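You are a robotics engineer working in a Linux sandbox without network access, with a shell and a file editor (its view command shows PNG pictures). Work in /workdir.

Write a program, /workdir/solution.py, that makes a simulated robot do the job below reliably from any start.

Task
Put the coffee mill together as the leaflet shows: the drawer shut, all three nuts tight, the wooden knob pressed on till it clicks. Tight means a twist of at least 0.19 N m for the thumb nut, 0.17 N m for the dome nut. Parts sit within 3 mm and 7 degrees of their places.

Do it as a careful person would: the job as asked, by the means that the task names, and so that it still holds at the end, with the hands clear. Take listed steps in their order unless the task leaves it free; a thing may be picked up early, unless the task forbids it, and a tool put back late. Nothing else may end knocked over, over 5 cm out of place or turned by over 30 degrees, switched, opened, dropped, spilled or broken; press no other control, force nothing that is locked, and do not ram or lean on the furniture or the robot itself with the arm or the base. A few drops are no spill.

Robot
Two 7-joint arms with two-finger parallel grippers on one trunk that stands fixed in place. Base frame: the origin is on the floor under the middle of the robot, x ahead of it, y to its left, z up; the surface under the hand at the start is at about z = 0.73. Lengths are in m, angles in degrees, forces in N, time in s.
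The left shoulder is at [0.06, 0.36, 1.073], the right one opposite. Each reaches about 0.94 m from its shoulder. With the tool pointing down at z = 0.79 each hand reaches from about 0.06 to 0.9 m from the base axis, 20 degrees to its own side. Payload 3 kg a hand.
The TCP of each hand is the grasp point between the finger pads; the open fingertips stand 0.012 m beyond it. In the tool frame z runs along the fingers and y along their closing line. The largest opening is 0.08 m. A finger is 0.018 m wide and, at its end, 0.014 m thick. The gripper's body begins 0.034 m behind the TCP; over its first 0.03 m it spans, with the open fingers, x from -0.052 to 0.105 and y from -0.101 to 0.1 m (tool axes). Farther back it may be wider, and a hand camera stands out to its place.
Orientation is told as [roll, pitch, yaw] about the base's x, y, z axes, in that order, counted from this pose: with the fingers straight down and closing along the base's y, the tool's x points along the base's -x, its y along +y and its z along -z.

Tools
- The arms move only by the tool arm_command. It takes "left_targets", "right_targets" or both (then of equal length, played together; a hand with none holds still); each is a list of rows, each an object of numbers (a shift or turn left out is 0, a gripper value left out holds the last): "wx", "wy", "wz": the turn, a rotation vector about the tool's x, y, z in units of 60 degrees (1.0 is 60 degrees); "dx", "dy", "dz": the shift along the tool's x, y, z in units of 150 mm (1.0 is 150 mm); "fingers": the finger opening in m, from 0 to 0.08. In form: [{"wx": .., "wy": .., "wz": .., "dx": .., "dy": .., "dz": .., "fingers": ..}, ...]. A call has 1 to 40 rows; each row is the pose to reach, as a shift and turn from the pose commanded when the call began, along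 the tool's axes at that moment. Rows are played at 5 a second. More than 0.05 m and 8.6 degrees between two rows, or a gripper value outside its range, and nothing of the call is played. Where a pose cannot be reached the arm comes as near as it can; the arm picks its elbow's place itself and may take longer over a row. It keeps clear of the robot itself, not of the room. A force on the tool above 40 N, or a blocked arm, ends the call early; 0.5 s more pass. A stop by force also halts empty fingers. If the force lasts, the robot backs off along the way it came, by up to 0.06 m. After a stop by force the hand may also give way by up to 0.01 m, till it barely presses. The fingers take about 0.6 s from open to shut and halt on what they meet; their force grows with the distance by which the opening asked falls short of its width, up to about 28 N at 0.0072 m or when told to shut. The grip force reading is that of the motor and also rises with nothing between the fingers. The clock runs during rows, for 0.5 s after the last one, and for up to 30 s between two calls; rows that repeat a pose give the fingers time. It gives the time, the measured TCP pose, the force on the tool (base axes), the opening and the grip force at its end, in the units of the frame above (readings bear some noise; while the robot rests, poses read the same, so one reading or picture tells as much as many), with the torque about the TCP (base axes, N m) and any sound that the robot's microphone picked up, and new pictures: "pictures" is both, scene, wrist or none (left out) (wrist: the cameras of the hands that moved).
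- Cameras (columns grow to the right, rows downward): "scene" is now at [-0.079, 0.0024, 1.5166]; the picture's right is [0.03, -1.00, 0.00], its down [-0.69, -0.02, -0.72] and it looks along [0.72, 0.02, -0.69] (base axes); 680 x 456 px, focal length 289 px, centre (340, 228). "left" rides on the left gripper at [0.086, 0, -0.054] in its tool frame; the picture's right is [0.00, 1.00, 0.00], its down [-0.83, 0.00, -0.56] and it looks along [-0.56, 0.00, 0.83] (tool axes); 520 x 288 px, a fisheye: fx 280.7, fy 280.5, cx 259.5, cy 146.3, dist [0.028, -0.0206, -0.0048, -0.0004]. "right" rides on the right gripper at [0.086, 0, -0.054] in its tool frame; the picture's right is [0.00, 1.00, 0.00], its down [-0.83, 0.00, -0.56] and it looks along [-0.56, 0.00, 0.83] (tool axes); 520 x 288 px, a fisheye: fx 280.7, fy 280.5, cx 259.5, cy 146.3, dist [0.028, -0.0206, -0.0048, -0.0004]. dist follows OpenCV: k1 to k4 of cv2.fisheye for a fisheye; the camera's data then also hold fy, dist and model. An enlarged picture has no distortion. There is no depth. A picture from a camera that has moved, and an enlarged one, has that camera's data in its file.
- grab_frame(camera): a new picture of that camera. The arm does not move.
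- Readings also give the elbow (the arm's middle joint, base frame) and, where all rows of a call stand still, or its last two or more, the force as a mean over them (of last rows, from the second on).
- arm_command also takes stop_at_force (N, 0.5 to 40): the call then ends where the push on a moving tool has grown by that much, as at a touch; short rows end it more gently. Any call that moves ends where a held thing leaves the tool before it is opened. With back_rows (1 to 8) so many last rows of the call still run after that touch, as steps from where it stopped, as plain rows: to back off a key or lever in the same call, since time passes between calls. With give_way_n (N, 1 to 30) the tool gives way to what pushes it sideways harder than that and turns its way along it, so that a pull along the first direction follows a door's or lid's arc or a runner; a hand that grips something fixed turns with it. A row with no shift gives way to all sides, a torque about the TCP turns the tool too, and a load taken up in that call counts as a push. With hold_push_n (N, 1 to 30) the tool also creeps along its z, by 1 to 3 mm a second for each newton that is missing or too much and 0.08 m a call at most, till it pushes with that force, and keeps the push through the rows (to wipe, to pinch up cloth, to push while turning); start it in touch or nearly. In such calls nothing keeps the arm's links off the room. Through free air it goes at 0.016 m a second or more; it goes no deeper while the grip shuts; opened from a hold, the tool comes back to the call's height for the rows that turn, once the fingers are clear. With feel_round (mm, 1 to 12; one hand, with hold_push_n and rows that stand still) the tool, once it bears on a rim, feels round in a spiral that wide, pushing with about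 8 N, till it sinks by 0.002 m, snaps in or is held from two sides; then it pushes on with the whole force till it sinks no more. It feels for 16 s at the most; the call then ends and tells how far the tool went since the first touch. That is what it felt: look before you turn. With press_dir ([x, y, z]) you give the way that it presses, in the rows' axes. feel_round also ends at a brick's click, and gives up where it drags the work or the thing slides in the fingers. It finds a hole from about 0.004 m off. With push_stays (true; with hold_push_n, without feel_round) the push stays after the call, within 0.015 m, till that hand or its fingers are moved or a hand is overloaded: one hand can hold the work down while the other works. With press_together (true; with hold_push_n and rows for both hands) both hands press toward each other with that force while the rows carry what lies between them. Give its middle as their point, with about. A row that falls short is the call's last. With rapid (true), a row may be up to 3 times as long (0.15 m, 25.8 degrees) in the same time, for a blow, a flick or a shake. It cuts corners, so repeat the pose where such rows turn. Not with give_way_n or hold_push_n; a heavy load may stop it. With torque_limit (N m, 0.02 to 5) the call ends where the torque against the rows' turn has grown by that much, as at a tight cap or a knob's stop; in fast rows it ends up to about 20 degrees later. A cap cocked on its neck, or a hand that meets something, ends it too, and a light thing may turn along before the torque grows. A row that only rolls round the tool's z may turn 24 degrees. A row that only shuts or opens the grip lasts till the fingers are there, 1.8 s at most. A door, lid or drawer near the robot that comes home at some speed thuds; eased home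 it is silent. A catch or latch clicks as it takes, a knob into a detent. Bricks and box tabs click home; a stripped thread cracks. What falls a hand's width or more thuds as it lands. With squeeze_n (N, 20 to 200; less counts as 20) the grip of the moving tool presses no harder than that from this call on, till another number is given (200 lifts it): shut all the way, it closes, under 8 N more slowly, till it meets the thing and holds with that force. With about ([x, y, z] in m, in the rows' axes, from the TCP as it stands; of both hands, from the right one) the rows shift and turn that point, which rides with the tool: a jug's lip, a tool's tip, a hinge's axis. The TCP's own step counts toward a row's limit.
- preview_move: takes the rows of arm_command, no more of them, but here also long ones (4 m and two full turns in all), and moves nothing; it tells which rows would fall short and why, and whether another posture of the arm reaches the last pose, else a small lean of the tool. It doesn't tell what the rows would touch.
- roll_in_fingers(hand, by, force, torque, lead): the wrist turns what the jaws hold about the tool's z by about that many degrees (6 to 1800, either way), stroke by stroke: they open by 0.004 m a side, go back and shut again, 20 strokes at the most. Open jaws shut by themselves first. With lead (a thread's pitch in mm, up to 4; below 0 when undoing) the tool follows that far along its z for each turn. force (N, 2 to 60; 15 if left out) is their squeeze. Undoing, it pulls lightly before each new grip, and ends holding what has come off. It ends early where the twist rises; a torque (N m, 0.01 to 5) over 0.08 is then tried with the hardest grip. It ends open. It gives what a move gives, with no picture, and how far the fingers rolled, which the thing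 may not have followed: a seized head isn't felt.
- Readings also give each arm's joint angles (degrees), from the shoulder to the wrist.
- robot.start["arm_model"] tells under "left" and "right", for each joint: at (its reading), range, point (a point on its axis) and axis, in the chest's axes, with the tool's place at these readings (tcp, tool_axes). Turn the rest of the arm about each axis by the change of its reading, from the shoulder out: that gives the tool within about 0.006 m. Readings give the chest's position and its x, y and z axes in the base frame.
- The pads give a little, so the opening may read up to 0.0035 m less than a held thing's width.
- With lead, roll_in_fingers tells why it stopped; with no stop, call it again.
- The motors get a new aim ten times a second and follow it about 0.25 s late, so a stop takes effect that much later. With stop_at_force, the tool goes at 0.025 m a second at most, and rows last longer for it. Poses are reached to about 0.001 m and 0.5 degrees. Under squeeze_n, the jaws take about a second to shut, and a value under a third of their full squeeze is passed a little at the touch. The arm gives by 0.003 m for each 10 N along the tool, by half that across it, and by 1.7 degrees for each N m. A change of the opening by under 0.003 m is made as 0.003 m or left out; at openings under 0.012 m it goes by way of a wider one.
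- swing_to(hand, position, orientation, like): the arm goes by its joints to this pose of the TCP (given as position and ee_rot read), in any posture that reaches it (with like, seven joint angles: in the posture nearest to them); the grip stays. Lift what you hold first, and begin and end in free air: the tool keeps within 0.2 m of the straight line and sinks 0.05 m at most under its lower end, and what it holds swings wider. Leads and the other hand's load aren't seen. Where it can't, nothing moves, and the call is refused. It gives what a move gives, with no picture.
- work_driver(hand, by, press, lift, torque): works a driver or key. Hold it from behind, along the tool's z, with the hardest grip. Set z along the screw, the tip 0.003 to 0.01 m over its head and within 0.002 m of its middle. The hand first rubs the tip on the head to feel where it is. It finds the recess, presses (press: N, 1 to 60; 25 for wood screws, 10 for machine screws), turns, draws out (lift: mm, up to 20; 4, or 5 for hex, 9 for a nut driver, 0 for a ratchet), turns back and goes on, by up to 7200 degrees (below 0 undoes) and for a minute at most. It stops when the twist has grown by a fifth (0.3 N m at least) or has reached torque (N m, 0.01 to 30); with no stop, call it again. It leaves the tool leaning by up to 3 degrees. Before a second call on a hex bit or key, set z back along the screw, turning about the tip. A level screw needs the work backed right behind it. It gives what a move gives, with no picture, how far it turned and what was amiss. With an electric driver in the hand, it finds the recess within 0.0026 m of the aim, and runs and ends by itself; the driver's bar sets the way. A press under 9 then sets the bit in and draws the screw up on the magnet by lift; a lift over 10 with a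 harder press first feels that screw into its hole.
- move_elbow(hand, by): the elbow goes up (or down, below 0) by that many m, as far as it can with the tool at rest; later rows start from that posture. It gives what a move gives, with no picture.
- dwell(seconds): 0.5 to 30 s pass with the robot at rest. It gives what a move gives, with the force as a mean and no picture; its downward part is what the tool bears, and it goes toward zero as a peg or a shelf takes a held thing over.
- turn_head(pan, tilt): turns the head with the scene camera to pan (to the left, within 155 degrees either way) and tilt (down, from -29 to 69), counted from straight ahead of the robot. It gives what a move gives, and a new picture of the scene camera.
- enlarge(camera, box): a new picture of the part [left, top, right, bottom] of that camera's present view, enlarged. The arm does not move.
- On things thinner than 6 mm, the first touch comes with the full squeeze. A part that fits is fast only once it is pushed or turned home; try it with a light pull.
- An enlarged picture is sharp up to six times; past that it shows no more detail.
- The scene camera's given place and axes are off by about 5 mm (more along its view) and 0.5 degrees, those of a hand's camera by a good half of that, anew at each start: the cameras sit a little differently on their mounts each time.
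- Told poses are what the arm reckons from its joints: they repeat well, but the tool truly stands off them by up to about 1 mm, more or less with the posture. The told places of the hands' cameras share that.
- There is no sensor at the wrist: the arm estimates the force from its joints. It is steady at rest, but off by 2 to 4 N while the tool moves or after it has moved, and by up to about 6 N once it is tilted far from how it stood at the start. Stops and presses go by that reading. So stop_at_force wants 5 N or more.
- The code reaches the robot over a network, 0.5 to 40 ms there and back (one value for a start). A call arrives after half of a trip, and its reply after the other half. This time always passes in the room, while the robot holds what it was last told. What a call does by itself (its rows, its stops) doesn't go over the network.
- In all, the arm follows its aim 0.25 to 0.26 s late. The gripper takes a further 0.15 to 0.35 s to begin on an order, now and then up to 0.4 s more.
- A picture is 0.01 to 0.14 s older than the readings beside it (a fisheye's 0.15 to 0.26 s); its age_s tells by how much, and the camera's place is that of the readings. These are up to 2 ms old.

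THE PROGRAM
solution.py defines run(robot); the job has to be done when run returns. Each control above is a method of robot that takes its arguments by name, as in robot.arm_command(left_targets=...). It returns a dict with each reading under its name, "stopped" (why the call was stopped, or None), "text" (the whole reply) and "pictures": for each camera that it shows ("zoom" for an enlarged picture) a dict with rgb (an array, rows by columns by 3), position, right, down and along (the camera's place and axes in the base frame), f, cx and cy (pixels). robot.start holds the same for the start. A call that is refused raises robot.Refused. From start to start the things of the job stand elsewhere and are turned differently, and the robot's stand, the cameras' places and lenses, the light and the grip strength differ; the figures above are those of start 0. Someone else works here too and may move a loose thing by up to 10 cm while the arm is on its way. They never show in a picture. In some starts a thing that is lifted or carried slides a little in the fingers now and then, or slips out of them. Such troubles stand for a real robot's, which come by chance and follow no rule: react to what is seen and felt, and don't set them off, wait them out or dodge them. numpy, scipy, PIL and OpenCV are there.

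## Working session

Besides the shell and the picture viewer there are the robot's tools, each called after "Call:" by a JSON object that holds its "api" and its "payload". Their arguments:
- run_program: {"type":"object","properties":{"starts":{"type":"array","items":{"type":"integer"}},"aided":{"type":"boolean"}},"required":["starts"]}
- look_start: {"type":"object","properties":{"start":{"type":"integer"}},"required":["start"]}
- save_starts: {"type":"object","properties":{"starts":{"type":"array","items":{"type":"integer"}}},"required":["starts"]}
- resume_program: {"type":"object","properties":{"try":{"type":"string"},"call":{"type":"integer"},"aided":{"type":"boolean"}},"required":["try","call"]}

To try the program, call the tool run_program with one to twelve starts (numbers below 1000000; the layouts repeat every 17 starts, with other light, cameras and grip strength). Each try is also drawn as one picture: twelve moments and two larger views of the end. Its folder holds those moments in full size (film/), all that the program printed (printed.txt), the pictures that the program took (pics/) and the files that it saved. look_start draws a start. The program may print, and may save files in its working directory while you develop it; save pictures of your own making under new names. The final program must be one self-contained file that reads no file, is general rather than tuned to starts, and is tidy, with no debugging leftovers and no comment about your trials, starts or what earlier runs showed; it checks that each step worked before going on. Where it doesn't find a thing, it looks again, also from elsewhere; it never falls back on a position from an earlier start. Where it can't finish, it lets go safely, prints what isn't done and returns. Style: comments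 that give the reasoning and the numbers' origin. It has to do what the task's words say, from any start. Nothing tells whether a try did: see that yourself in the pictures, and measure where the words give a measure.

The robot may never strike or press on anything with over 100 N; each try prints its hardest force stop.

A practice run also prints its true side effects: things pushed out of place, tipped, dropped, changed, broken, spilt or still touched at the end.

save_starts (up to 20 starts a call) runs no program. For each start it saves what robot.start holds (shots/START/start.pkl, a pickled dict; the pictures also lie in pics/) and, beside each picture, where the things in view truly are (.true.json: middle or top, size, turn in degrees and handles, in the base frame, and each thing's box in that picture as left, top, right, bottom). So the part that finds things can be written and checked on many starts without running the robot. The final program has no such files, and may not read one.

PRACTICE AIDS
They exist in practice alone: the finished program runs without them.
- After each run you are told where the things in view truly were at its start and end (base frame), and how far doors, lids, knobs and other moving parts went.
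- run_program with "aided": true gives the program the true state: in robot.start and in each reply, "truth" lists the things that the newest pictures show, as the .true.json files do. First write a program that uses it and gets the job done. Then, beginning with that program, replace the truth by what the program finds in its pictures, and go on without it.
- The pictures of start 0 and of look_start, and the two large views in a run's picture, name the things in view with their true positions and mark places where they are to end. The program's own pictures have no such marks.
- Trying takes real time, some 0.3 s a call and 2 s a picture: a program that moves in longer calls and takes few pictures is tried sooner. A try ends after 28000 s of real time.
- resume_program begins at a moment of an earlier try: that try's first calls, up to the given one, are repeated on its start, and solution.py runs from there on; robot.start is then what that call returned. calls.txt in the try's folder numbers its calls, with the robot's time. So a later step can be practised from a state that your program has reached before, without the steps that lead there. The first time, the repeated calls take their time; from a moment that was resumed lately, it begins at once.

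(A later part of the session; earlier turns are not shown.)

```bash
cd /workdir; ls; ls src dev runs; cat src/00_head.py src/10_geom.py
```

```text
dev
pics
runs
shots
solution.py
src
start0
dev:
M15.pkl
common.py
dims.py
e1.py
e2.py
e3.py
e4.py
e5.py
joint.py
lib0.py
m1.py
m2.py
m3.py
m4.py
m5.py
m6.py
m7.py
m8.py
m9.py
mL.npy
mL2.npy
mR.npy
sheet.py

runs:
002_start0
003_start0
004_start0
005_start0
006_start0
007_start15
008_start15
009_start15

src:
00_head.py
10_geom.py
30_view.py
import cv2
import numpy as np
from scipy.optimize import least_squares
from scipy.spatial.transform import Rotation

MM = 0.001
UP = np.array([0.0, 0.0, 1.0])


# ------------------------------------------------------------------ geometry

def turn(vector):
    """Rotation matrix of a rotation vector in degrees."""
    return Rotation.from_rotvec(np.asarray(vector, float), degrees=True).as_matrix()


def yawed(angle):
    return turn(UP * angle)


def turn_vector(matrix):
    return Rotation.from_matrix(matrix).as_rotvec(degrees=True)


def wrap(angle, period=360.0):
    return (angle + period / 2) % period - period / 2


def unit(vector):
    return vector / np.maximum(np.linalg.norm(vector, axis=-1, keepdims=True), 1e-12)


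def heading(vector):
    return np.degrees(np.arctan2(vector[1], vector[0]))


def flat(vector):
    """Length of a vector as seen from above."""
    return float(np.hypot(vector[0], vector[1]))


class Pose:
    """A frame: its origin p and its axes R (columns), in the frame it is given in."""

    def __init__(self, p=(0, 0, 0), R=None):
        self.p = np.array(p, float)
        self.R = np.eye(3) if R is None else np.array(R, float)

    def __matmul__(self, other):
        return Pose(self.at(other.p), self.R @ other.R)

    def at(self, points):
        return np.asarray(points, float) @ self.R.T + self.p

    def local(self, points):
        return (np.asarray(points, float) - self.p) @ self.R

    def inverse(self):
        return Pose(-self.R.T @ self.p, self.R.T)

    def shifted(self, shift):
        return Pose(self.p + shift, self.R)

    def raised(self, height):
        return self.shifted(UP * height)

    def nudged(self, change):
        """Shifted by change[:3] and turned about its origin by change[3:] degrees."""
        return Pose(self.p + change[:3], turn(change[3:]) @ self.R)

    def swung(self, vector, pivot):
        """Turned about the point pivot."""
        R = turn(vector)
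        return Pose(pivot + R @ (self.p - pivot), R @ self.R)

    @property
    def yaw(self):
        return heading(self.R[:, 0])

    @property
    def tilt(self):
        return float(np.degrees(np.arccos(np.clip(self.R[2, 2], -1, 1))))


def upright(p, yaw=0.0):
    return Pose(p, yawed(yaw))


# -------------------------------------------------------------- solid models
# A part is a list of simple bodies, added or cut away in turn, in mm. They give
# the edges that a camera should see and tell which of them are hidden.

SKIN = 0.2  # mm; a ray that only grazes a body is not hidden by it


class Round:
    """A turned body: rows of (z, radius), from the bottom up.

    rims: the rows that show as sharp circles (all if None).
    """

    def __init__(self, rows, at=(0, 0), rims=None, cut=False, frame=None, outline=True):
        self.z, self.r = np.array(rows, float).T
        self.rims = range(len(rows)) if rims is None else rims
        self.cut, self.outline = cut, outline and not cut
        self.frame = frame or Pose([at[0], at[1], 0])

    def inside(self, points):
        x, y, z = self.frame.local(points).T
        skin = -SKIN if self.cut else SKIN
        within = (z > self.z[0] + skin) & (z < self.z[-1] - skin)
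        return within & (np.hypot(x, y) < np.interp(z, self.z, self.r) - skin)

    def edges(self, eye, spacing):
        eye = self.frame.local(eye)
        points, tangents = [np.zeros((0, 3))], [np.zeros((0, 3))]
        # Outward normals (radial, upward) of the foot, the flanks and the top.
        faces = np.vstack([(0, -1), np.c_[np.diff(self.z), -np.diff(self.r)], (0, 1)])
        for k in range(len(self.z)) if self.outline else self.rims:
            count = 2 * int(max(4, np.pi * round(self.r[k]) / spacing))
            a = np.arange(count) * 2 * np.pi / count
            if k not in self.rims:  # a soft bend shows only where one of its faces is turned away
                sight = np.c_[eye[0] * np.cos(a) + eye[1] * np.sin(a) - self.r[k], 0 * a + eye[2] - self.z[k]]
                a = a[(sight @ faces[k]) * (sight @ faces[k + 1]) < 0]
            points.append(np.c_[self.r[k] * np.cos(a), self.r[k] * np.sin(a), 0 * a + self.z[k]])
            tangents.append(np.c_[-np.sin(a), np.cos(a), 0 * a])
        for k in range(len(self.z) - 1 if self.outline else 0):
            dz, dr = self.z[k + 1] - self.z[k], self.r[k + 1] - self.r[k]
            if dz < 0.05:
                continue
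            count = int(max(1, round(np.hypot(dz, dr)) / spacing))
            s = (np.arange(count) + 0.5) / count
            z, r = self.z[k] + s * dz, self.r[k] + s * dr
            # The outline is where the surface normal is square to the line of sight.
            cosine = (r + dr / dz * (eye[2] - z)) / max(flat(eye), 1e-6)
            z, r, off = (v[abs(cosine) < 1] for v in (z, r, np.arccos(np.clip(cosine, -1, 1))))
            for a in np.radians(heading(eye)) + off, np.radians(heading(eye)) - off:
                points.append(np.c_[r * np.cos(a), r * np.sin(a), z])
                normal = np.c_[np.cos(a), np.sin(a), np.full(len(a), -dr / dz)]
                tangents.append(unit(np.cross(normal, eye - points[-1])))
        return self.frame.at(np.vstack(points)), np.vstack(tangents) @ self.frame.R.T


class Prism:
    """A convex polygon (anticlockwise) drawn up from z0 to z1.

    show: its sharp edges - b(ottom), t(op), u(pright); sides: which sides have them.
    """

    def __init__(self, corners, z0, z1, show="btu", sides=None, cut=False):
        self.corners = np.array(corners, float)
        self.steps = np.roll(self.corners, -1, axis=0) - self.corners
        self.z0, self.z1, self.show, self.cut = z0, z1, show, cut
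        self.sides = range(len(corners)) if sides is None else sides

    def inside(self, points):
        skin = -SKIN if self.cut else SKIN
        outward = unit(np.c_[self.steps[:, 1], -self.steps[:, 0]])
        beyond = points[:, :2] @ outward.T - np.sum(self.corners * outward, axis=1)
        return (beyond < -skin).all(axis=1) & (points[:, 2] > self.z0 + skin) & (points[:, 2] < self.z1 - skin)

    def edges(self, eye, spacing):
        lines = []
        for k in self.sides:
            corner, step = self.corners[k], self.steps[k]
            lines += [((*corner, z), (*step, 0)) for key, z in (("b", self.z0), ("t", self.z1)) if key in self.show]
            lines += [((*corner, self.z0), (0, 0, self.z1 - self.z0))] * ("u" in self.show)
        points, tangents = [np.zeros((0, 3))], [np.zeros((0, 3))]
        for start, step in np.array(lines, float):
            count = int(max(2, round(np.linalg.norm(step)) / spacing))
            points.append(start + np.outer((np.arange(count) + 0.5) / count, step))
            tangents.append(np.tile(unit(step), (count, 1)))
        return np.vstack(points), np.vstack(tangents)


def box(x0, x1, y0, y1, z0, z1, **options):
    return Prism([(x0, y0), (x1, y0), (x1, y1), (x0, y1)], z0, z1, **options)


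def slab(half, z0, z1, **options):
    return box(-half, half, -half, half, z0, z1, **options)


def bore(radius, z0, z1, **options):
    return Round([(z0, radius), (z1, radius)], cut=True, **options)


class Shape:
    """spacing: mm between the edge points that stand for it."""

    def __init__(self, spacing, *bodies):
        self.spacing, self.bodies = spacing, bodies
        corners = self.edges(np.array([1.0, 0.0, 0.0]))[0]
        self.low, self.high = corners.min(axis=0), corners.max(axis=0)
        self.middle = (self.low + self.high) / 2
        self.radius = float(np.linalg.norm(corners - self.middle, axis=1).max())

    def edges(self, eye, thin=1.0):
        found = [body.edges(eye / MM, self.spacing * thin) for body in self.bodies]
        return np.vstack([f[0] for f in found]) * MM, np.vstack([f[1] for f in found])

    def inside(self, points):
        solid = np.zeros(len(points), bool)
        for body in self.bodies:
            solid = solid & ~body.inside(points / MM) if body.cut else solid | body.inside(points / MM)
        return solid

    def hides(self, points, eye):
        """Which of the points the shape hides from the eye (all in its own frame)."""
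        rays = unit(eye - points)
        nearest = np.sum((self.middle - points) * rays, axis=1)
        reach = self.radius + 3 * MM
        passing = np.linalg.norm(points + rays * nearest[:, None] - self.middle, axis=1) < reach
        first = np.maximum(nearest - reach, 0.6 * MM)[passing]
        along = first[:, None] + np.arange(0, 2 * reach, max(0.7 * MM, reach / 30))
        probes = points[passing, None] + along[..., None] * rays[passing, None]
        hidden = np.zeros(len(points), bool)
        hidden[passing] = self.inside(probes.reshape(-1, 3)).reshape(along.shape).any(axis=1)
        return hidden
```

```bash
cd /workdir; cat src/30_view.py; cat dev/lib0.py
```

```text
# ------------------------------------------------------------------ pictures

class View:
    """An enlarged (so undistorted) picture with its camera.

    mount: the camera's true frame in its told frame; screens: (shape, pose) of
    things that may stand in front of what is sought.
    """

    def __init__(self, picture, mount=None, screens=()):
        self.rgb = picture["rgb"]
        u, _, v = np.linalg.svd(np.column_stack([picture[k] for k in ("right", "down", "along")]))
        self.told = Pose(picture["position"], u @ v)
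        self.camera = self.told @ (mount or Pose())
        self.f, self.centre = picture["f"], np.array([picture["cx"], picture["cy"]])
        self.screens = list(screens)
        # Logarithms make edges as strong in shade as in light. Steel mirrors the table
        # and differs from it more in hue than in brightness, so hue counts double.
        r, g, b = cv2.split(np.log(self.rgb.astype(np.float32) + 12))
        self.tones = cv2.merge([(r + g + b) / 3, 2 * (r - g), 1.2 * (b - g)])
        self.smoothed = {}

    def project(self, points, camera=None):
        seen = (camera or self.camera).local(points)
        return self.centre + self.f * seen[..., :2] / seen[..., 2:] - 0.5

    def ground(self, pixels, z):
        """Where the rays through these pixels meet the level z."""
        rays = (np.asarray(pixels, float) + 0.5 - self.centre) / self.f
        rays = np.concatenate([rays, np.ones_like(rays[..., :1])], axis=-1) @ self.camera.R.T
        return self.camera.p + rays * ((z - self.camera.p[2]) / rays[..., 2:])

    def scale(self, point):
        """Pixels to the metre at a point."""
        return self.f / self.camera.local(point)[2]

    def holds(self, pixels, border=3):
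        return np.all((pixels > border) & (pixels < np.array(self.rgb.shape[1::-1]) - 1 - border), axis=-1)

    def sample(self, pixels, blur):
        blur = max(1.0, round(blur * 2) / 2)
        if blur not in self.smoothed:
            self.smoothed[blur] = cv2.GaussianBlur(self.tones, (0, 0), blur)
        return cv2.remap(self.smoothed[blur], pixels.astype(np.float32), None, cv2.INTER_LINEAR,
                         borderMode=cv2.BORDER_REPLICATE)

    def outline(self, shape, pose, thin=1.0):
        """The shape's edges that show here: points in its frame, their pixels and normals."""
        eye = pose.local(self.camera.p)
        points, tangents = shape.edges(eye, thin)
        shown = self.holds(self.project(pose.at(points)))
        shown[shown] = ~shape.hides(points[shown], eye)
        for other, place in self.screens:
            if other is not shape:
                shown[shown] = ~other.hides(place.local(pose.at(points[shown])), place.local(self.camera.p))
        points, tangents = points[shown], tangents[shown]
        pixels = self.project(pose.at(points))
        way = unit(self.project(pose.at(points + 0.1 * MM * tangents)) - pixels)
        return points, pixels, np.c_[-way[:, 1], way[:, 0]]

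    def find_edges(self, pixels, normals, reach, blur):
        """The likeliest edge along each normal: its offset in pixels and its strength."""
        steps = np.arange(-np.ceil(reach) - 2, np.ceil(reach) + 3)
        lines = pixels[:, None] + steps[:, None] * normals[:, None]
        aside = 1.5 * blur * np.c_[normals[:, 1], -normals[:, 0]][:, None]
        profile = sum(self.sample(lines + k * aside, blur) for k in (-1, 0, 1)) / 3
        slope = np.linalg.norm(profile[:, 2:] - profile[:, :-2], axis=2) * blur
        left, mid, right = slope[:, :-2], slope[:, 1:-1], slope[:, 2:]
        steps = steps[2:-2]
        merit = np.sqrt(mid) * (mid >= left) * (mid > right) * np.exp(-(steps / reach) ** 2)
        rows, best = np.arange(len(pixels)), merit.argmax(axis=1)
        left, mid, right = left[rows, best], mid[rows, best], right[rows, best]
        between = 0.5 * (right - left) / np.maximum(2 * mid - left - right, 1e-6)
        return steps[best] + np.clip(between, -0.5, 0.5), mid * (merit[rows, best] > 0)
import numpy as np, cv2, pickle, time
from scipy.spatial.transform import Rotation as Rot
R0 = np.diag([-1.0, 1.0, -1.0])
def rpy(r, p, y):
    return Rot.from_euler("xyz", [r, p, y], degrees=True).as_matrix() @ R0
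def Rz(a): return Rot.from_euler("z", a, degrees=True).as_matrix()
def Ry(a): return Rot.from_euler("y", a, degrees=True).as_matrix()
def Rx(a): return Rot.from_euler("x", a, degrees=True).as_matrix()
def down(yaw, pitch=0.0):
    return Rz(yaw) @ Ry(pitch) @ R0
class Bot:
    def __init__(s, robot):
        s.r = robot; s.last = robot.start; s.cmd = {}; s.n=0
        s.log=[]
        for h in ("left", "right"): s.sync(h)
    def pose(s, h):
        return np.array(s.last[h+"_position"]), rpy(*s.last[h+"_ee_rot"])
    def sync(s, h): s.cmd[h] = s.pose(h)
    def row(s, h, p, R, f=None):
        p0, Rc = s.cmd[h]
        d = Rc.T @ (np.asarray(p) - p0) / 0.15
        w = Rot.from_matrix(Rc.T @ R).as_rotvec(degrees=True) / 60
        r = dict(dx=float(d[0]), dy=float(d[1]), dz=float(d[2]), wx=float(w[0]), wy=float(w[1]), wz=float(w[2]))
        if f is not None: r["fingers"] = float(f)
        return r
    def move(s, h, p=None, R=None, f=None, step=0.04, astep=8.0, hold=0, say=False, **kw):
        p0, Rc = s.cmd[h]
        p = p0 if p is None else np.asarray(p, float)
        R = Rc if R is None else R
        w = Rot.from_matrix(Rc.T @ R).as_rotvec(degrees=True)
        n = int(max(1, np.ceil(np.linalg.norm(p - p0) / step - 1e-6), np.ceil(np.linalg.norm(w) / astep - 1e-6)))
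        poses = [(p0 + (p - p0) * k / n, Rc @ Rot.from_rotvec(w * k / n, degrees=True).as_matrix()) for k in range(1, n + 1)]
        poses += [poses[-1]] * hold
        while poses:
            part, poses = poses[:40], poses[40:]
            rows = [s.row(h, a, b, f) for a, b in part]
            s.last = s.r.arm_command(**{h + "_targets": rows}, **kw)
            s.cmd[h] = part[-1]
            if s.last["stopped"]:
                s.sync(h); print("STOP", s.last["stopped"]); break
        if say: s.say(h)
        return s.last
    def say(s,h,tag=""):
        l=s.last
        print(tag, h, "t",l["clock"], "p", l[h+"_position"], "err", np.round((s.pose(h)[0]-s.cmd[h][0])*1000,1), "rot", l[h+"_ee_rot"], "F", l[h+"_contact_force"], "T", l[h+"_ft_torque"], "gap", l[h+"_finger_gap"], l[h+"_grasp_force"], "stop", l["stopped"])
    def extra(s):
        t=s.last["text"].split("\n")
        print("   |", " | ".join(x for x in t if not x.startswith(("left_","right_","chest","head","clock"))))
    def zoom(s, cam, box, tag=""):
        r = s.r.enlarge(camera=cam, box=[int(np.clip(round(b),0,m)) for b,m in zip(box,(680,456,680,456) if cam=="scene" else (520,288,520,288))])
        pic = r["pictures"]["zoom"]
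        s.log.append((tag, cam, pic, {k:v for k,v in s.last.items() if k not in("pictures","text","arm_model")}))
        return pic
    def frame(s, cam, tag=""):
        r = s.r.grab_frame(camera=cam)
        pic = r["pictures"][cam]
        s.log.append((tag, cam, pic, {k:v for k,v in s.last.items() if k not in("pictures","text","arm_model")}))
        return pic
    def save(s):
        pickle.dump(s.log, open("log.pkl","wb"))
CAM_P = np.array([0.086, 0, -0.054])
CAM_A = np.array([-0.5641, 0, 0.8257])
def look_pose(target, dist, yaw, elev):
    """camera looks at the target from `elev` degrees off vertical"""
    R = down(yaw, 34.34 - elev)
    along = R @ CAM_A
    cam = np.asarray(target) - along * dist
    return cam - R @ CAM_P, R
def things(start):
    return start["truth"]
def fish_px(b, h, X):
    p, R = b.pose(h)
    c = p + R @ CAM_P
    A = np.array([[0,1,0],[-0.8257,0,-0.5641],CAM_A]) @ R.T
    v = A @ (np.asarray(X) - c)
    r = np.hypot(v[0], v[1]); th = np.arctan2(r, v[2])
    k = b.r.start["pictures"][h]
    d = k["dist"]; td = th*(1+d[0]*th**2+d[1]*th**4+d[2]*th**6+d[3]*th**8)
    return np.array([k["cx"]+k["f"]*td*v[0]/max(r,1e-9), k["cy"]+k["fy"]*td*v[1]/max(r,1e-9)]), np.linalg.norm(v)
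def zoom_at(b, h, X, half, tag=""):
    u, d = fish_px(b, h, X)
    w = max(280*half/d, 20)
    return b.zoom(h, [u[0]-w,u[1]-w,u[0]+w,u[1]+w], tag)
```

```bash
cd /workdir; cat dev/joint.py; cat dev/dims.py; cat dev/common.py dev/sheet.py
```

```text
# joint adjustment of dimensions, poses and mounts (measuring tool)
from dims import *
class G:
    def __init__(s,key,pics,make,pose,psig,w=1.0,pv=0.15): s.key,s.make,s.pose,s.psig,s.w,s.pv=key,make,pose,np.array(psig,float),w,pv; s.views=[View(p) for p in pics]; s.off=np.zeros((len(pics),3))
    def shape(s,d,i): return s.make(d,i) if s.make.__code__.co_argcount==2 else s.make(d)
def joint(groups,dims,free,mounts,reaches,msig=(3,3,3,.4,.4,.4),dsig=2.0):
    keys=list(mounts); nd=len(free); nv=sum(len(g.views) for g in groups)
    n=nd+6*len(keys)+6*len(groups)+3*nv; d0=dict(dims)
    for reach in reaches:
        A=[];b=[];W=[];vi=0;tags=[]
        sig=np.r_[np.full(nd,dsig),np.tile(msig,len(keys)),np.concatenate([g.psig for g in groups]),np.concatenate([np.full(3*len(g.views),g.pv) for g in groups])]
        cur=np.r_[[dims[k]-d0[k] for k in free],np.concatenate([mounts[k] for k in keys]),np.zeros(6*len(groups)),np.concatenate([g.off.ravel() for g in groups])]
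        for gi,g in enumerate(groups):
            for i,v in enumerate(g.views):
                v.camera=(v.told@mountpose(mounts[g.key])).shifted(g.off[i]*MM); sh=g.shape(dims,i); eye=g.pose.local(v.camera.p)
                allp=sh.edges(eye)[0]; pts,px,nn=v.outline(sh,g.pose); vi+=1
                if len(pts)<5: continue
                idx=np.array([np.argmin(np.abs(allp-p).sum(1)) for p in pts],int)
                X=g.pose.at(pts); c=v.camera.local(X); s=v.f/c[:,2]*MM
                o,st=v.find_edges(px,nn,max(reach*s.mean(),2.5),max(1,reach*s.mean()/6))
                gc=np.c_[nn,-np.sum(nn*c[:,:2],1)/c[:,2]]; Gw=gc@v.camera.R.T
                J=np.zeros((len(pts),n)); used=Used(dims); g.shape(used,i)
                for j,k in enumerate(free):
                    if k not in used.seen: continue
                    for e in (0.003,-0.003):
                        q=g.shape(dict(dims,**{k:dims[k]+e}),i).edges(eye)[0]
                        if len(q)==len(allp): J[:,j]=np.sum(((q-allp)[idx]/e/MM)@g.pose.R.T*Gw,1); break
                a=nd+6*keys.index(g.key); J[:,a:a+3]=-gc; J[:,a+3:a+6]=-np.cross(c/MM,gc)*np.pi/180
                a=nd+6*len(keys)+6*gi; J[:,a:a+3]=Gw; J[:,a+3:a+6]=np.cross((X-g.pose.p)/MM,Gw)*np.pi/180
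                a=nd+6*len(keys)+6*len(groups)+3*(vi-1); J[:,a:a+3]=-Gw
                A.append(J);b.append(o/s);W.append(np.clip((st-0.015)/0.08,0,1)*g.w*min(1,30/len(pts))/max(0.06,1.0/s.mean())**2); tags+=[gi]*len(pts)
        A=np.vstack(A)*sig;b=np.concatenate(b);W=np.concatenate(W);x=np.zeros(n);pri=np.where(sig>0,cur/np.maximum(sig,1e-9),0)
        for it in range(8):
            r=A@x-b; w=W/(1+(r/max(.12,reach/4))**2)
            x=np.linalg.solve(A.T@(A*w[:,None])+np.eye(n),A.T@(w*b)-pri)
        x=x*sig
        for j,k in enumerate(free): dims[k]+=x[j]
        for j,k in enumerate(keys): mounts[k]=mounts[k]+x[nd+6*j:nd+6*j+6]
        a=nd+6*len(keys); o=a+6*len(groups)
        for g in groups:
            g.pose=g.pose.nudged(x[a:a+6]*[MM,MM,MM,1,1,1]); a+=6
            g.off+=x[o:o+3*len(g.views)].reshape(-1,3); o+=3*len(g.views)
    print({k:round(float(dims[k]),2) for k in free}); print({k:np.round(m,2).tolist() for k,m in mounts.items()})
    tags=np.array(tags)
    for gi,g in enumerate(groups): print(gi,np.round(g.pose.p*1000,2),round(g.pose.yaw,2),'med',np.median(abs(r[tags==gi])).round(3),'off',np.sqrt((g.off**2).mean()).round(2))
class Used(dict):
    def __init__(s,d): super().__init__(d); s.seen=set()
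    def __getitem__(s,k): s.seen.add(k); return super().__getitem__(k)
def padmodel(d,g):
    out=[]
    for k in (1,-1):
        for x0,x1,show in ((d['xf']-3,d['xf'],'bt'),(d['xb'],d['xb']+3,'b')):
            lo,hi=sorted([k*(g+2),k*(g+6.5)])
            out.append(box(x0,x1,lo,hi,d['z0'],d['z1'],show=show,sides=[1] if show=='bt' else [3]))
        out.append(Round([(0,.01),(d['z1']-d['z0'],.01)],rims=[],frame=Pose([d['xf'],k*(g+d['t']),d['z0']],turn([k*d['sl'],0,0]))))
    return Shape(.6,*out)
# measuring tool: fits dimensions, part pose and camera mount to many pictures
from common import *
exec(load(30))
def overlay(v, shape, pose, flip=True, scale=1):
    im=(255*(v.rgb/255.)**0.7).astype(np.uint8).copy()
    if scale!=1: im=cv2.resize(im,None,fx=scale,fy=scale,interpolation=cv2.INTER_CUBIC)
    for sh,po in ([(shape,pose)] if not isinstance(shape,list) else zip(shape,pose)):
        _,px,n=v.outline(sh,po)
        for p in px: cv2.circle(im,tuple(np.round(((p+.5)*scale-.5)*16).astype(int)),14,(0,255,255),-1,cv2.LINE_AA,4)
    return im[::-1,::-1] if flip else im
def mountpose(m): return Pose(m[:3]*MM,turn(m[3:]))
def fitdims(pics, make, dims, free, pose, psig, mount, msig=None, reaches=(3,2,1.2,0.8,0.5,0.4), pervw=0.0, dsig=3.0):
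    dims=dict(dims); mount=np.array(mount,float); views=[View(p) for p in pics]
    nd=len(free); nv=len(views); off=np.zeros((nv,3)); d0=np.array([dims[k] for k in free],float); m0=mount.copy()
    psig=np.array(psig,float); 
    for reach in reaches:
        data=[]
        for i,v in enumerate(views):
            mk=(lambda d:make(d,i)) if make.__code__.co_argcount==2 else make; sh=mk(dims)
            v.camera=(v.told@mountpose(mount)).shifted(off[i]*MM)
            eye=pose.local(v.camera.p)
            allp,_=sh.edges(eye)
            pts,px,n=v.outline(sh,pose)
            idx=np.array([np.argmin(np.abs(allp-p).sum(1)) for p in pts],int)
            J=np.zeros((len(pts),3,nd))
            for j,k in enumerate(free):
                for e in (0.003,-0.003):
                    d2=dict(dims); d2[k]+=e
                    q=mk(d2).edges(eye)[0]
                    if len(q)==len(allp): J[:,:,j]=(q-allp)[idx]/e; break
            s=v.scale(pose.at(sh.middle))*MM
            o,st=v.find_edges(px,n,max(reach*s,2.5),max(1,reach*s/6))
            w=np.clip((st-0.015)/0.08,0,1)
            data.append((pts,J,px+n*o[:,None],n,w,s))
        dcur=np.array([dims[k] for k in free],float)
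        def res(x,parts=False):
            po=pose.nudged(x[nd:nd+6]*psig*[MM,MM,MM,1,1,1]); m=mount+(x[nd+6:nd+12]*msig if msig is not None else 0)
            out=[]
            for i,(v,(pts,J,q,n,w,s)) in enumerate(zip(views,data)):
                cam=(v.told@mountpose(m)).shifted((off[i]+x[nd+12+3*i:nd+15+3*i]*pervw)*MM)
                out.append(np.sum((v.project(po.at(pts+J@x[:nd]),cam)-q)*n,1)/s*w)
            if parts: return out
            pri=[(dcur+x[:nd]-d0)/dsig*0.05,x[nd:nd+6]*0.02,x[nd+6:nd+12]*0.02,((off.ravel()/pervw+x[nd+12:]) if pervw else x[nd+12:])*0.3]
            return np.concatenate(out+pri)
        x=least_squares(res,np.zeros(nd+12+3*nv),loss='cauchy',f_scale=max(0.12,reach/4),max_nfev=12).x
        out=res(x,True)
        for j,k in enumerate(free): dims[k]+=x[j]
        pose=pose.nudged(x[nd:nd+6]*psig*[MM,MM,MM,1,1,1])
        if msig is not None: mount=mount+x[nd+6:nd+12]*msig
        off=off+x[nd+12:].reshape(-1,3)*pervw
    for i,v in enumerate(views): v.camera=(v.told@mountpose(mount)).shifted(off[i]*MM)
    print('dims',{k:round(float(dims[k]),2) for k in free})
    print('pose',np.round(pose.p*1000,2),round(pose.yaw,2),'mount',np.round(mount,3))
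    print('rms',[round(float(np.sqrt(np.mean(o**2))),2) for o in out])
    if pervw: print('off',np.round(off,2).tolist())
    return dims,pose,mount,views,mk(dims)
R0=np.diag([-1.,1,-1])
EYE=Pose([.0862,0,-.0542],turn([-26.741,-26.81,87.1]))
def tool(r,h): return Pose(r[h+'_position'],Rotation.from_euler('xyz',r[h+'_ee_rot'],degrees=True).as_matrix()@R0)
def loadlog(run):
    L=pickle.load(open(f'/workdir/runs/{run}/log.pkl','rb'))
    for l in L:
        if l[1]!='scene':
            c=tool(l[3],l[1])@EYE
            l[2].update(position=c.p,right=c.R[:,0],down=c.R[:,1],along=c.R[:,2])
    return L
L=loadlog('009_start15')
P=lambda ids:[L[i][2] for i in ids]
N=lambda *names:[l[2] for l in L if l[0] in names]
import sys, glob, pickle, os
sys.path.insert(0,'/workdir/dev')
def load(maxn=99):
    src="".join(open(f).read() for f in sorted(glob.glob('/workdir/src/[0-9]*.py')) if int(os.path.basename(f)[:2])<=maxn)
    return src
from sheet import sheet
import sys, numpy as np
from PIL import Image, ImageDraw
def sheet(ims, cols, out, size=None, labels=None):
    ims=[Image.fromarray(i) if isinstance(i,np.ndarray) else (Image.open(i).convert('RGB') if isinstance(i,str) else i) for i in ims]
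    if size: ims=[i.resize((int(i.width*size/max(i.size)),int(i.height*size/max(i.size))),Image.LANCZOS) for i in ims]
    w=max(i.width for i in ims); h=max(i.height for i in ims)
    rows=(len(ims)+cols-1)//cols
    W=Image.new('RGB',(w*cols,h*rows))
    for k,i in enumerate(ims):
        W.paste(i,((k%cols)*w,(k//cols)*h))
        if labels: ImageDraw.Draw(W).text(((k%cols)*w+2,(k//cols)*h+2),str(labels[k]),fill=(255,255,0))
    W.save(out)
if __name__=='__main__':
    cols=int(sys.argv[1]); size=int(sys.argv[2]); 
    sheet(sys.argv[3:],cols,'/workdir/pics/sheet.png',size or None,[a.split('/')[-1] for a in sys.argv[3:]])
```

View /workdir/start0/pics/000_scene.png

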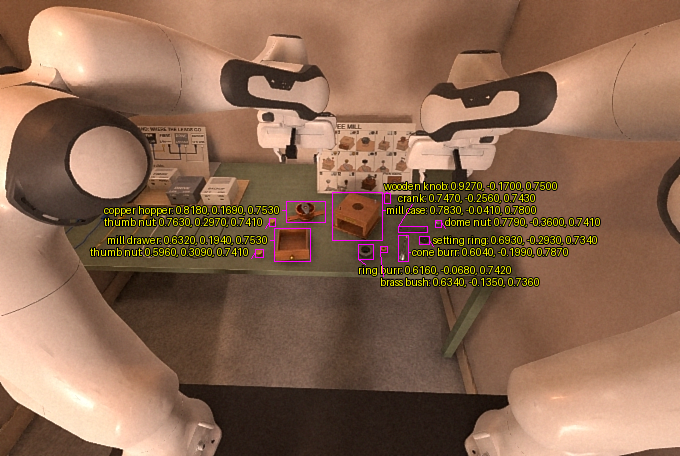

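```bash
cd /workdir; ls pics | head -80; cat shots/0/pics/*scene*.true.json 2>/dev/null | head -60; ls shots/0 shots/0/pics; cat dev/e4.py
```

```text
a.png
all_scene.png
b.png
{"time_s": 0.0, "things": [{"name": "mill case", "centre": [0.783, -0.041, 0.78], "size": [0.148, 0.148, 0.101], "yaw": -117.0, "tilt": 0, "foot_top_z": [0.73, 0.831], "box": [332, 192, 382, 240]}, {"name": "mill drawer", "centre": [0.632, 0.194, 0.753], "size": [0.118, 0.14, 0.046], "yaw": -83.0, "tilt": 0, "foot_top_z": [0.73, 0.776], "box": [274, 228, 310, 261]}, {"name": "ring burr", "centre": [0.616, -0.068, 0.742], "size": [0.054, 0.054, 0.024], "yaw": -84.0, "tilt": 0, "foot_top_z": [0.73, 0.754], "box": [358, 244, 373, 259]}, {"name": "cone burr", "centre": [0.604, -0.199, 0.787], "size": [0.03, 0.03, 0.114], "yaw": -89.0, "tilt": 0, "foot_top_z": [0.73, 0.844], "box": [398, 235, 408, 261]}, {"name": "copper hopper", "centre": [0.818, 0.169, 0.753], "size": [0.163, 0.078, 0.047], "yaw": -71.0, "tilt": 0, "foot_top_z": [0.73, 0.777], "box": [286, 201, 325, 222]}, {"name": "brass bush", "centre": [0.634, -0.135, 0.736], "size": [0.022, 0.022, 0.013], "yaw": -117.0, "tilt": 0, "foot_top_z": [0.73, 0.743], "box": [380, 246, 387, 252]}, {"name": "setting ring", "centre": [0.693, -0.293, 0.734], "size": [0.034, 0.034, 0.008], "yaw": -83.0, "tilt": 0, "foot_top_z": [0.73, 0.738], "box": [419, 236, 429, 244]}, {"name": "steel collar", "centre": [0.605, -0.297, 0.735], "size": [0.018, 0.018, 0.01], "yaw": -72.0, "tilt": 0, "foot_top_z": [0.73, 0.74]}, {"name": "crank", "centre": [0.747, -0.256, 0.743], "size": [0.112, 0.022, 0.026], "yaw": -93.0, "tilt": 0, "foot_top_z": [0.73, 0.756], "box": [398, 226, 427, 232]}, {"name": "thumb nut", "centre": [0.596, 0.309, 0.741], "size": [0.025, 0.025, 0.022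], "yaw": -80.0, "tilt": 0, "foot_top_z": [0.73, 0.752], "box": [255, 249, 263, 257]}, {"name": "thumb nut", "centre": [0.763, 0.297, 0.741], "size": [0.025, 0.025, 0.022], "yaw": -89.0, "tilt": 0, "foot_top_z": [0.73, 0.752], "box": [269, 218, 275, 226]}, {"name": "dome nut", "centre": [0.779, -0.36, 0.741], "size": [0.025, 0.025, 0.023], "yaw": -83.0, "tilt": 0, "foot_top_z": [0.73, 0.753], "box": [435, 220, 441, 227]}, {"name": "wooden knob", "centre": [0.927, -0.17, 0.75], "size": [0.028, 0.028, 0.04], "yaw": -80.0, "tilt": 0, "foot_top_z": [0.73, 0.77], "box": [384, 193, 390, 203]}]}shots/0:
pics
start.pkl

shots/0/pics:
000_left.json
000_left.png
000_left.true.json
000_right.json
000_right.png
000_right.true.json
000_scene.json
000_scene.png
000_scene.true.json
def go(b,h,p,R,**k):
    b.move(h,p,R,hold=5,**k)
    if np.linalg.norm(b.pose(h)[0]-p)>0.004:
        print("short",h,np.round(p,3)); b.sync(h); return False
    return True
def views(b,h,name,c,half,lst,extra=()):
    for yaw,elev,d in lst:
        p,R=look_pose(c,d,yaw,elev)
        if p[2]<0.872 and h=="right": p,R=look_pose(c,d+(0.872-p[2])/np.cos(np.radians(elev)),yaw,elev)
        if go(b,h,p,R):
            zoom_at(b,h,c,half,name)
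            for n2,dz,h2 in extra: zoom_at(b,h,c+[0,0,dz],h2,n2)
def run(robot):
    b = Bot(robot)
    T = {}
    for t in robot.start["truth"]: T.setdefault(t["name"],np.array(t["centre"]))
    b.move("left", [0.45,0.45,1.1]); b.move("right", [0.45,-0.36,1.1],hold=3)
    b.zoom("scene",[240,170,360,280],"scene"); b.zoom("scene",[340,170,460,280],"scene")
    h="right"
    go(b,h,[0.62,-0.02,0.87],down(0))
    for f in (0.08,0.05,0.025,0.0):
        b.move(h,f=f,hold=8); b.zoom(h,[110,150,410,288],"fingers")
        if f<0.03: b.zoom(h,[200,200,320,288],"fingers")
    c=T["mill case"]
    go(b,h,[c[0],c[1],0.87],down(0,-15))
    b.move(h,[c[0],c[1],0.815],step=0.01,stop_at_force=8)
    b.move(h,[0.66,0.0,0.815],step=0.006)
    b.move(h,[0.662,0.0,0.9],f=0.08)
    print(b.last["right_joint angles"])
    views(b,h,"ring burr",T["ring burr"],0.04,[(0,34,.18),(70,34,.18),(-60,34,.18),(-120,34,.18),(0,10,.22),(-60,55,.25),(0,34,.3)])
    views(b,h,"mill case",np.array([0.668,0,0.80]),0.12,[(0,34,.26),(60,34,.26),(-60,34,.26),(0,58,.28),(-45,58,.28),(0,20,.26)],[("hole",0,0.03)])
    V=[(-20,55,.24),(-70,50,.24),(0,20,.22)]
    views(b,h,"brass bush",T["brass bush"],0.02,[(0,55,.24),(20,40,.22),(0,25,.22)])
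    views(b,h,"setting ring",T["setting ring"],0.025,V)
    views(b,h,"steel collar",T["steel collar"],0.02,V)
    views(b,h,"dome nut",T["dome nut"],0.02,[(0,55,.24),(-50,55,.24),(0,25,.22)])
    views(b,h,"crank",T["crank"],0.065,[(0,55,.24),(-50,50,.24),(30,40,0.22),(0,22,.22)])
    views(b,h,"wooden knob",T["wooden knob"],0.03,[(0,60,.24),(30,50,.24)])
    views(b,h,"cone burr",T["cone burr"],0.07,[(-30,58,.24),(-70,55,.24),(0,34,.24)],[("tip",0.044,0.02),("cone",-0.042,0.025)])
    go(b,h,[0.55,-0.33,1.05],down(0))
    h="left"
    go(b,h,[0.62,0.25,0.9],down(0))
    for f in (0.025,0.0,0.05,0.08):
        b.move(h,f=f,hold=8); b.zoom(h,[110,150,410,288],"fingers")
        if f<0.03: b.zoom(h,[200,200,320,288],"fingers")
    views(b,h,"thumb nut",T["thumb nut"],0.02,[(0,34,.16),(60,34,.16),(-60,34,.16),(-110,34,0.16),(0,60,.2),(0,10,.2),(0,34,.28)])
    views(b,h,"mill drawer",T["mill drawer"],0.1,[(0,55,.3),(60,45,.3),(-60,45,.3),(0,10,.3)])
    views(b,h,"copper hopper",T["copper hopper"],0.09,[(0,60,.24),(40,50,.24),(-50,50,.24),(0,25,.24)],[("bowl",0.005,0.045)])
    print(b.last["truth"][0])
    b.save()
```

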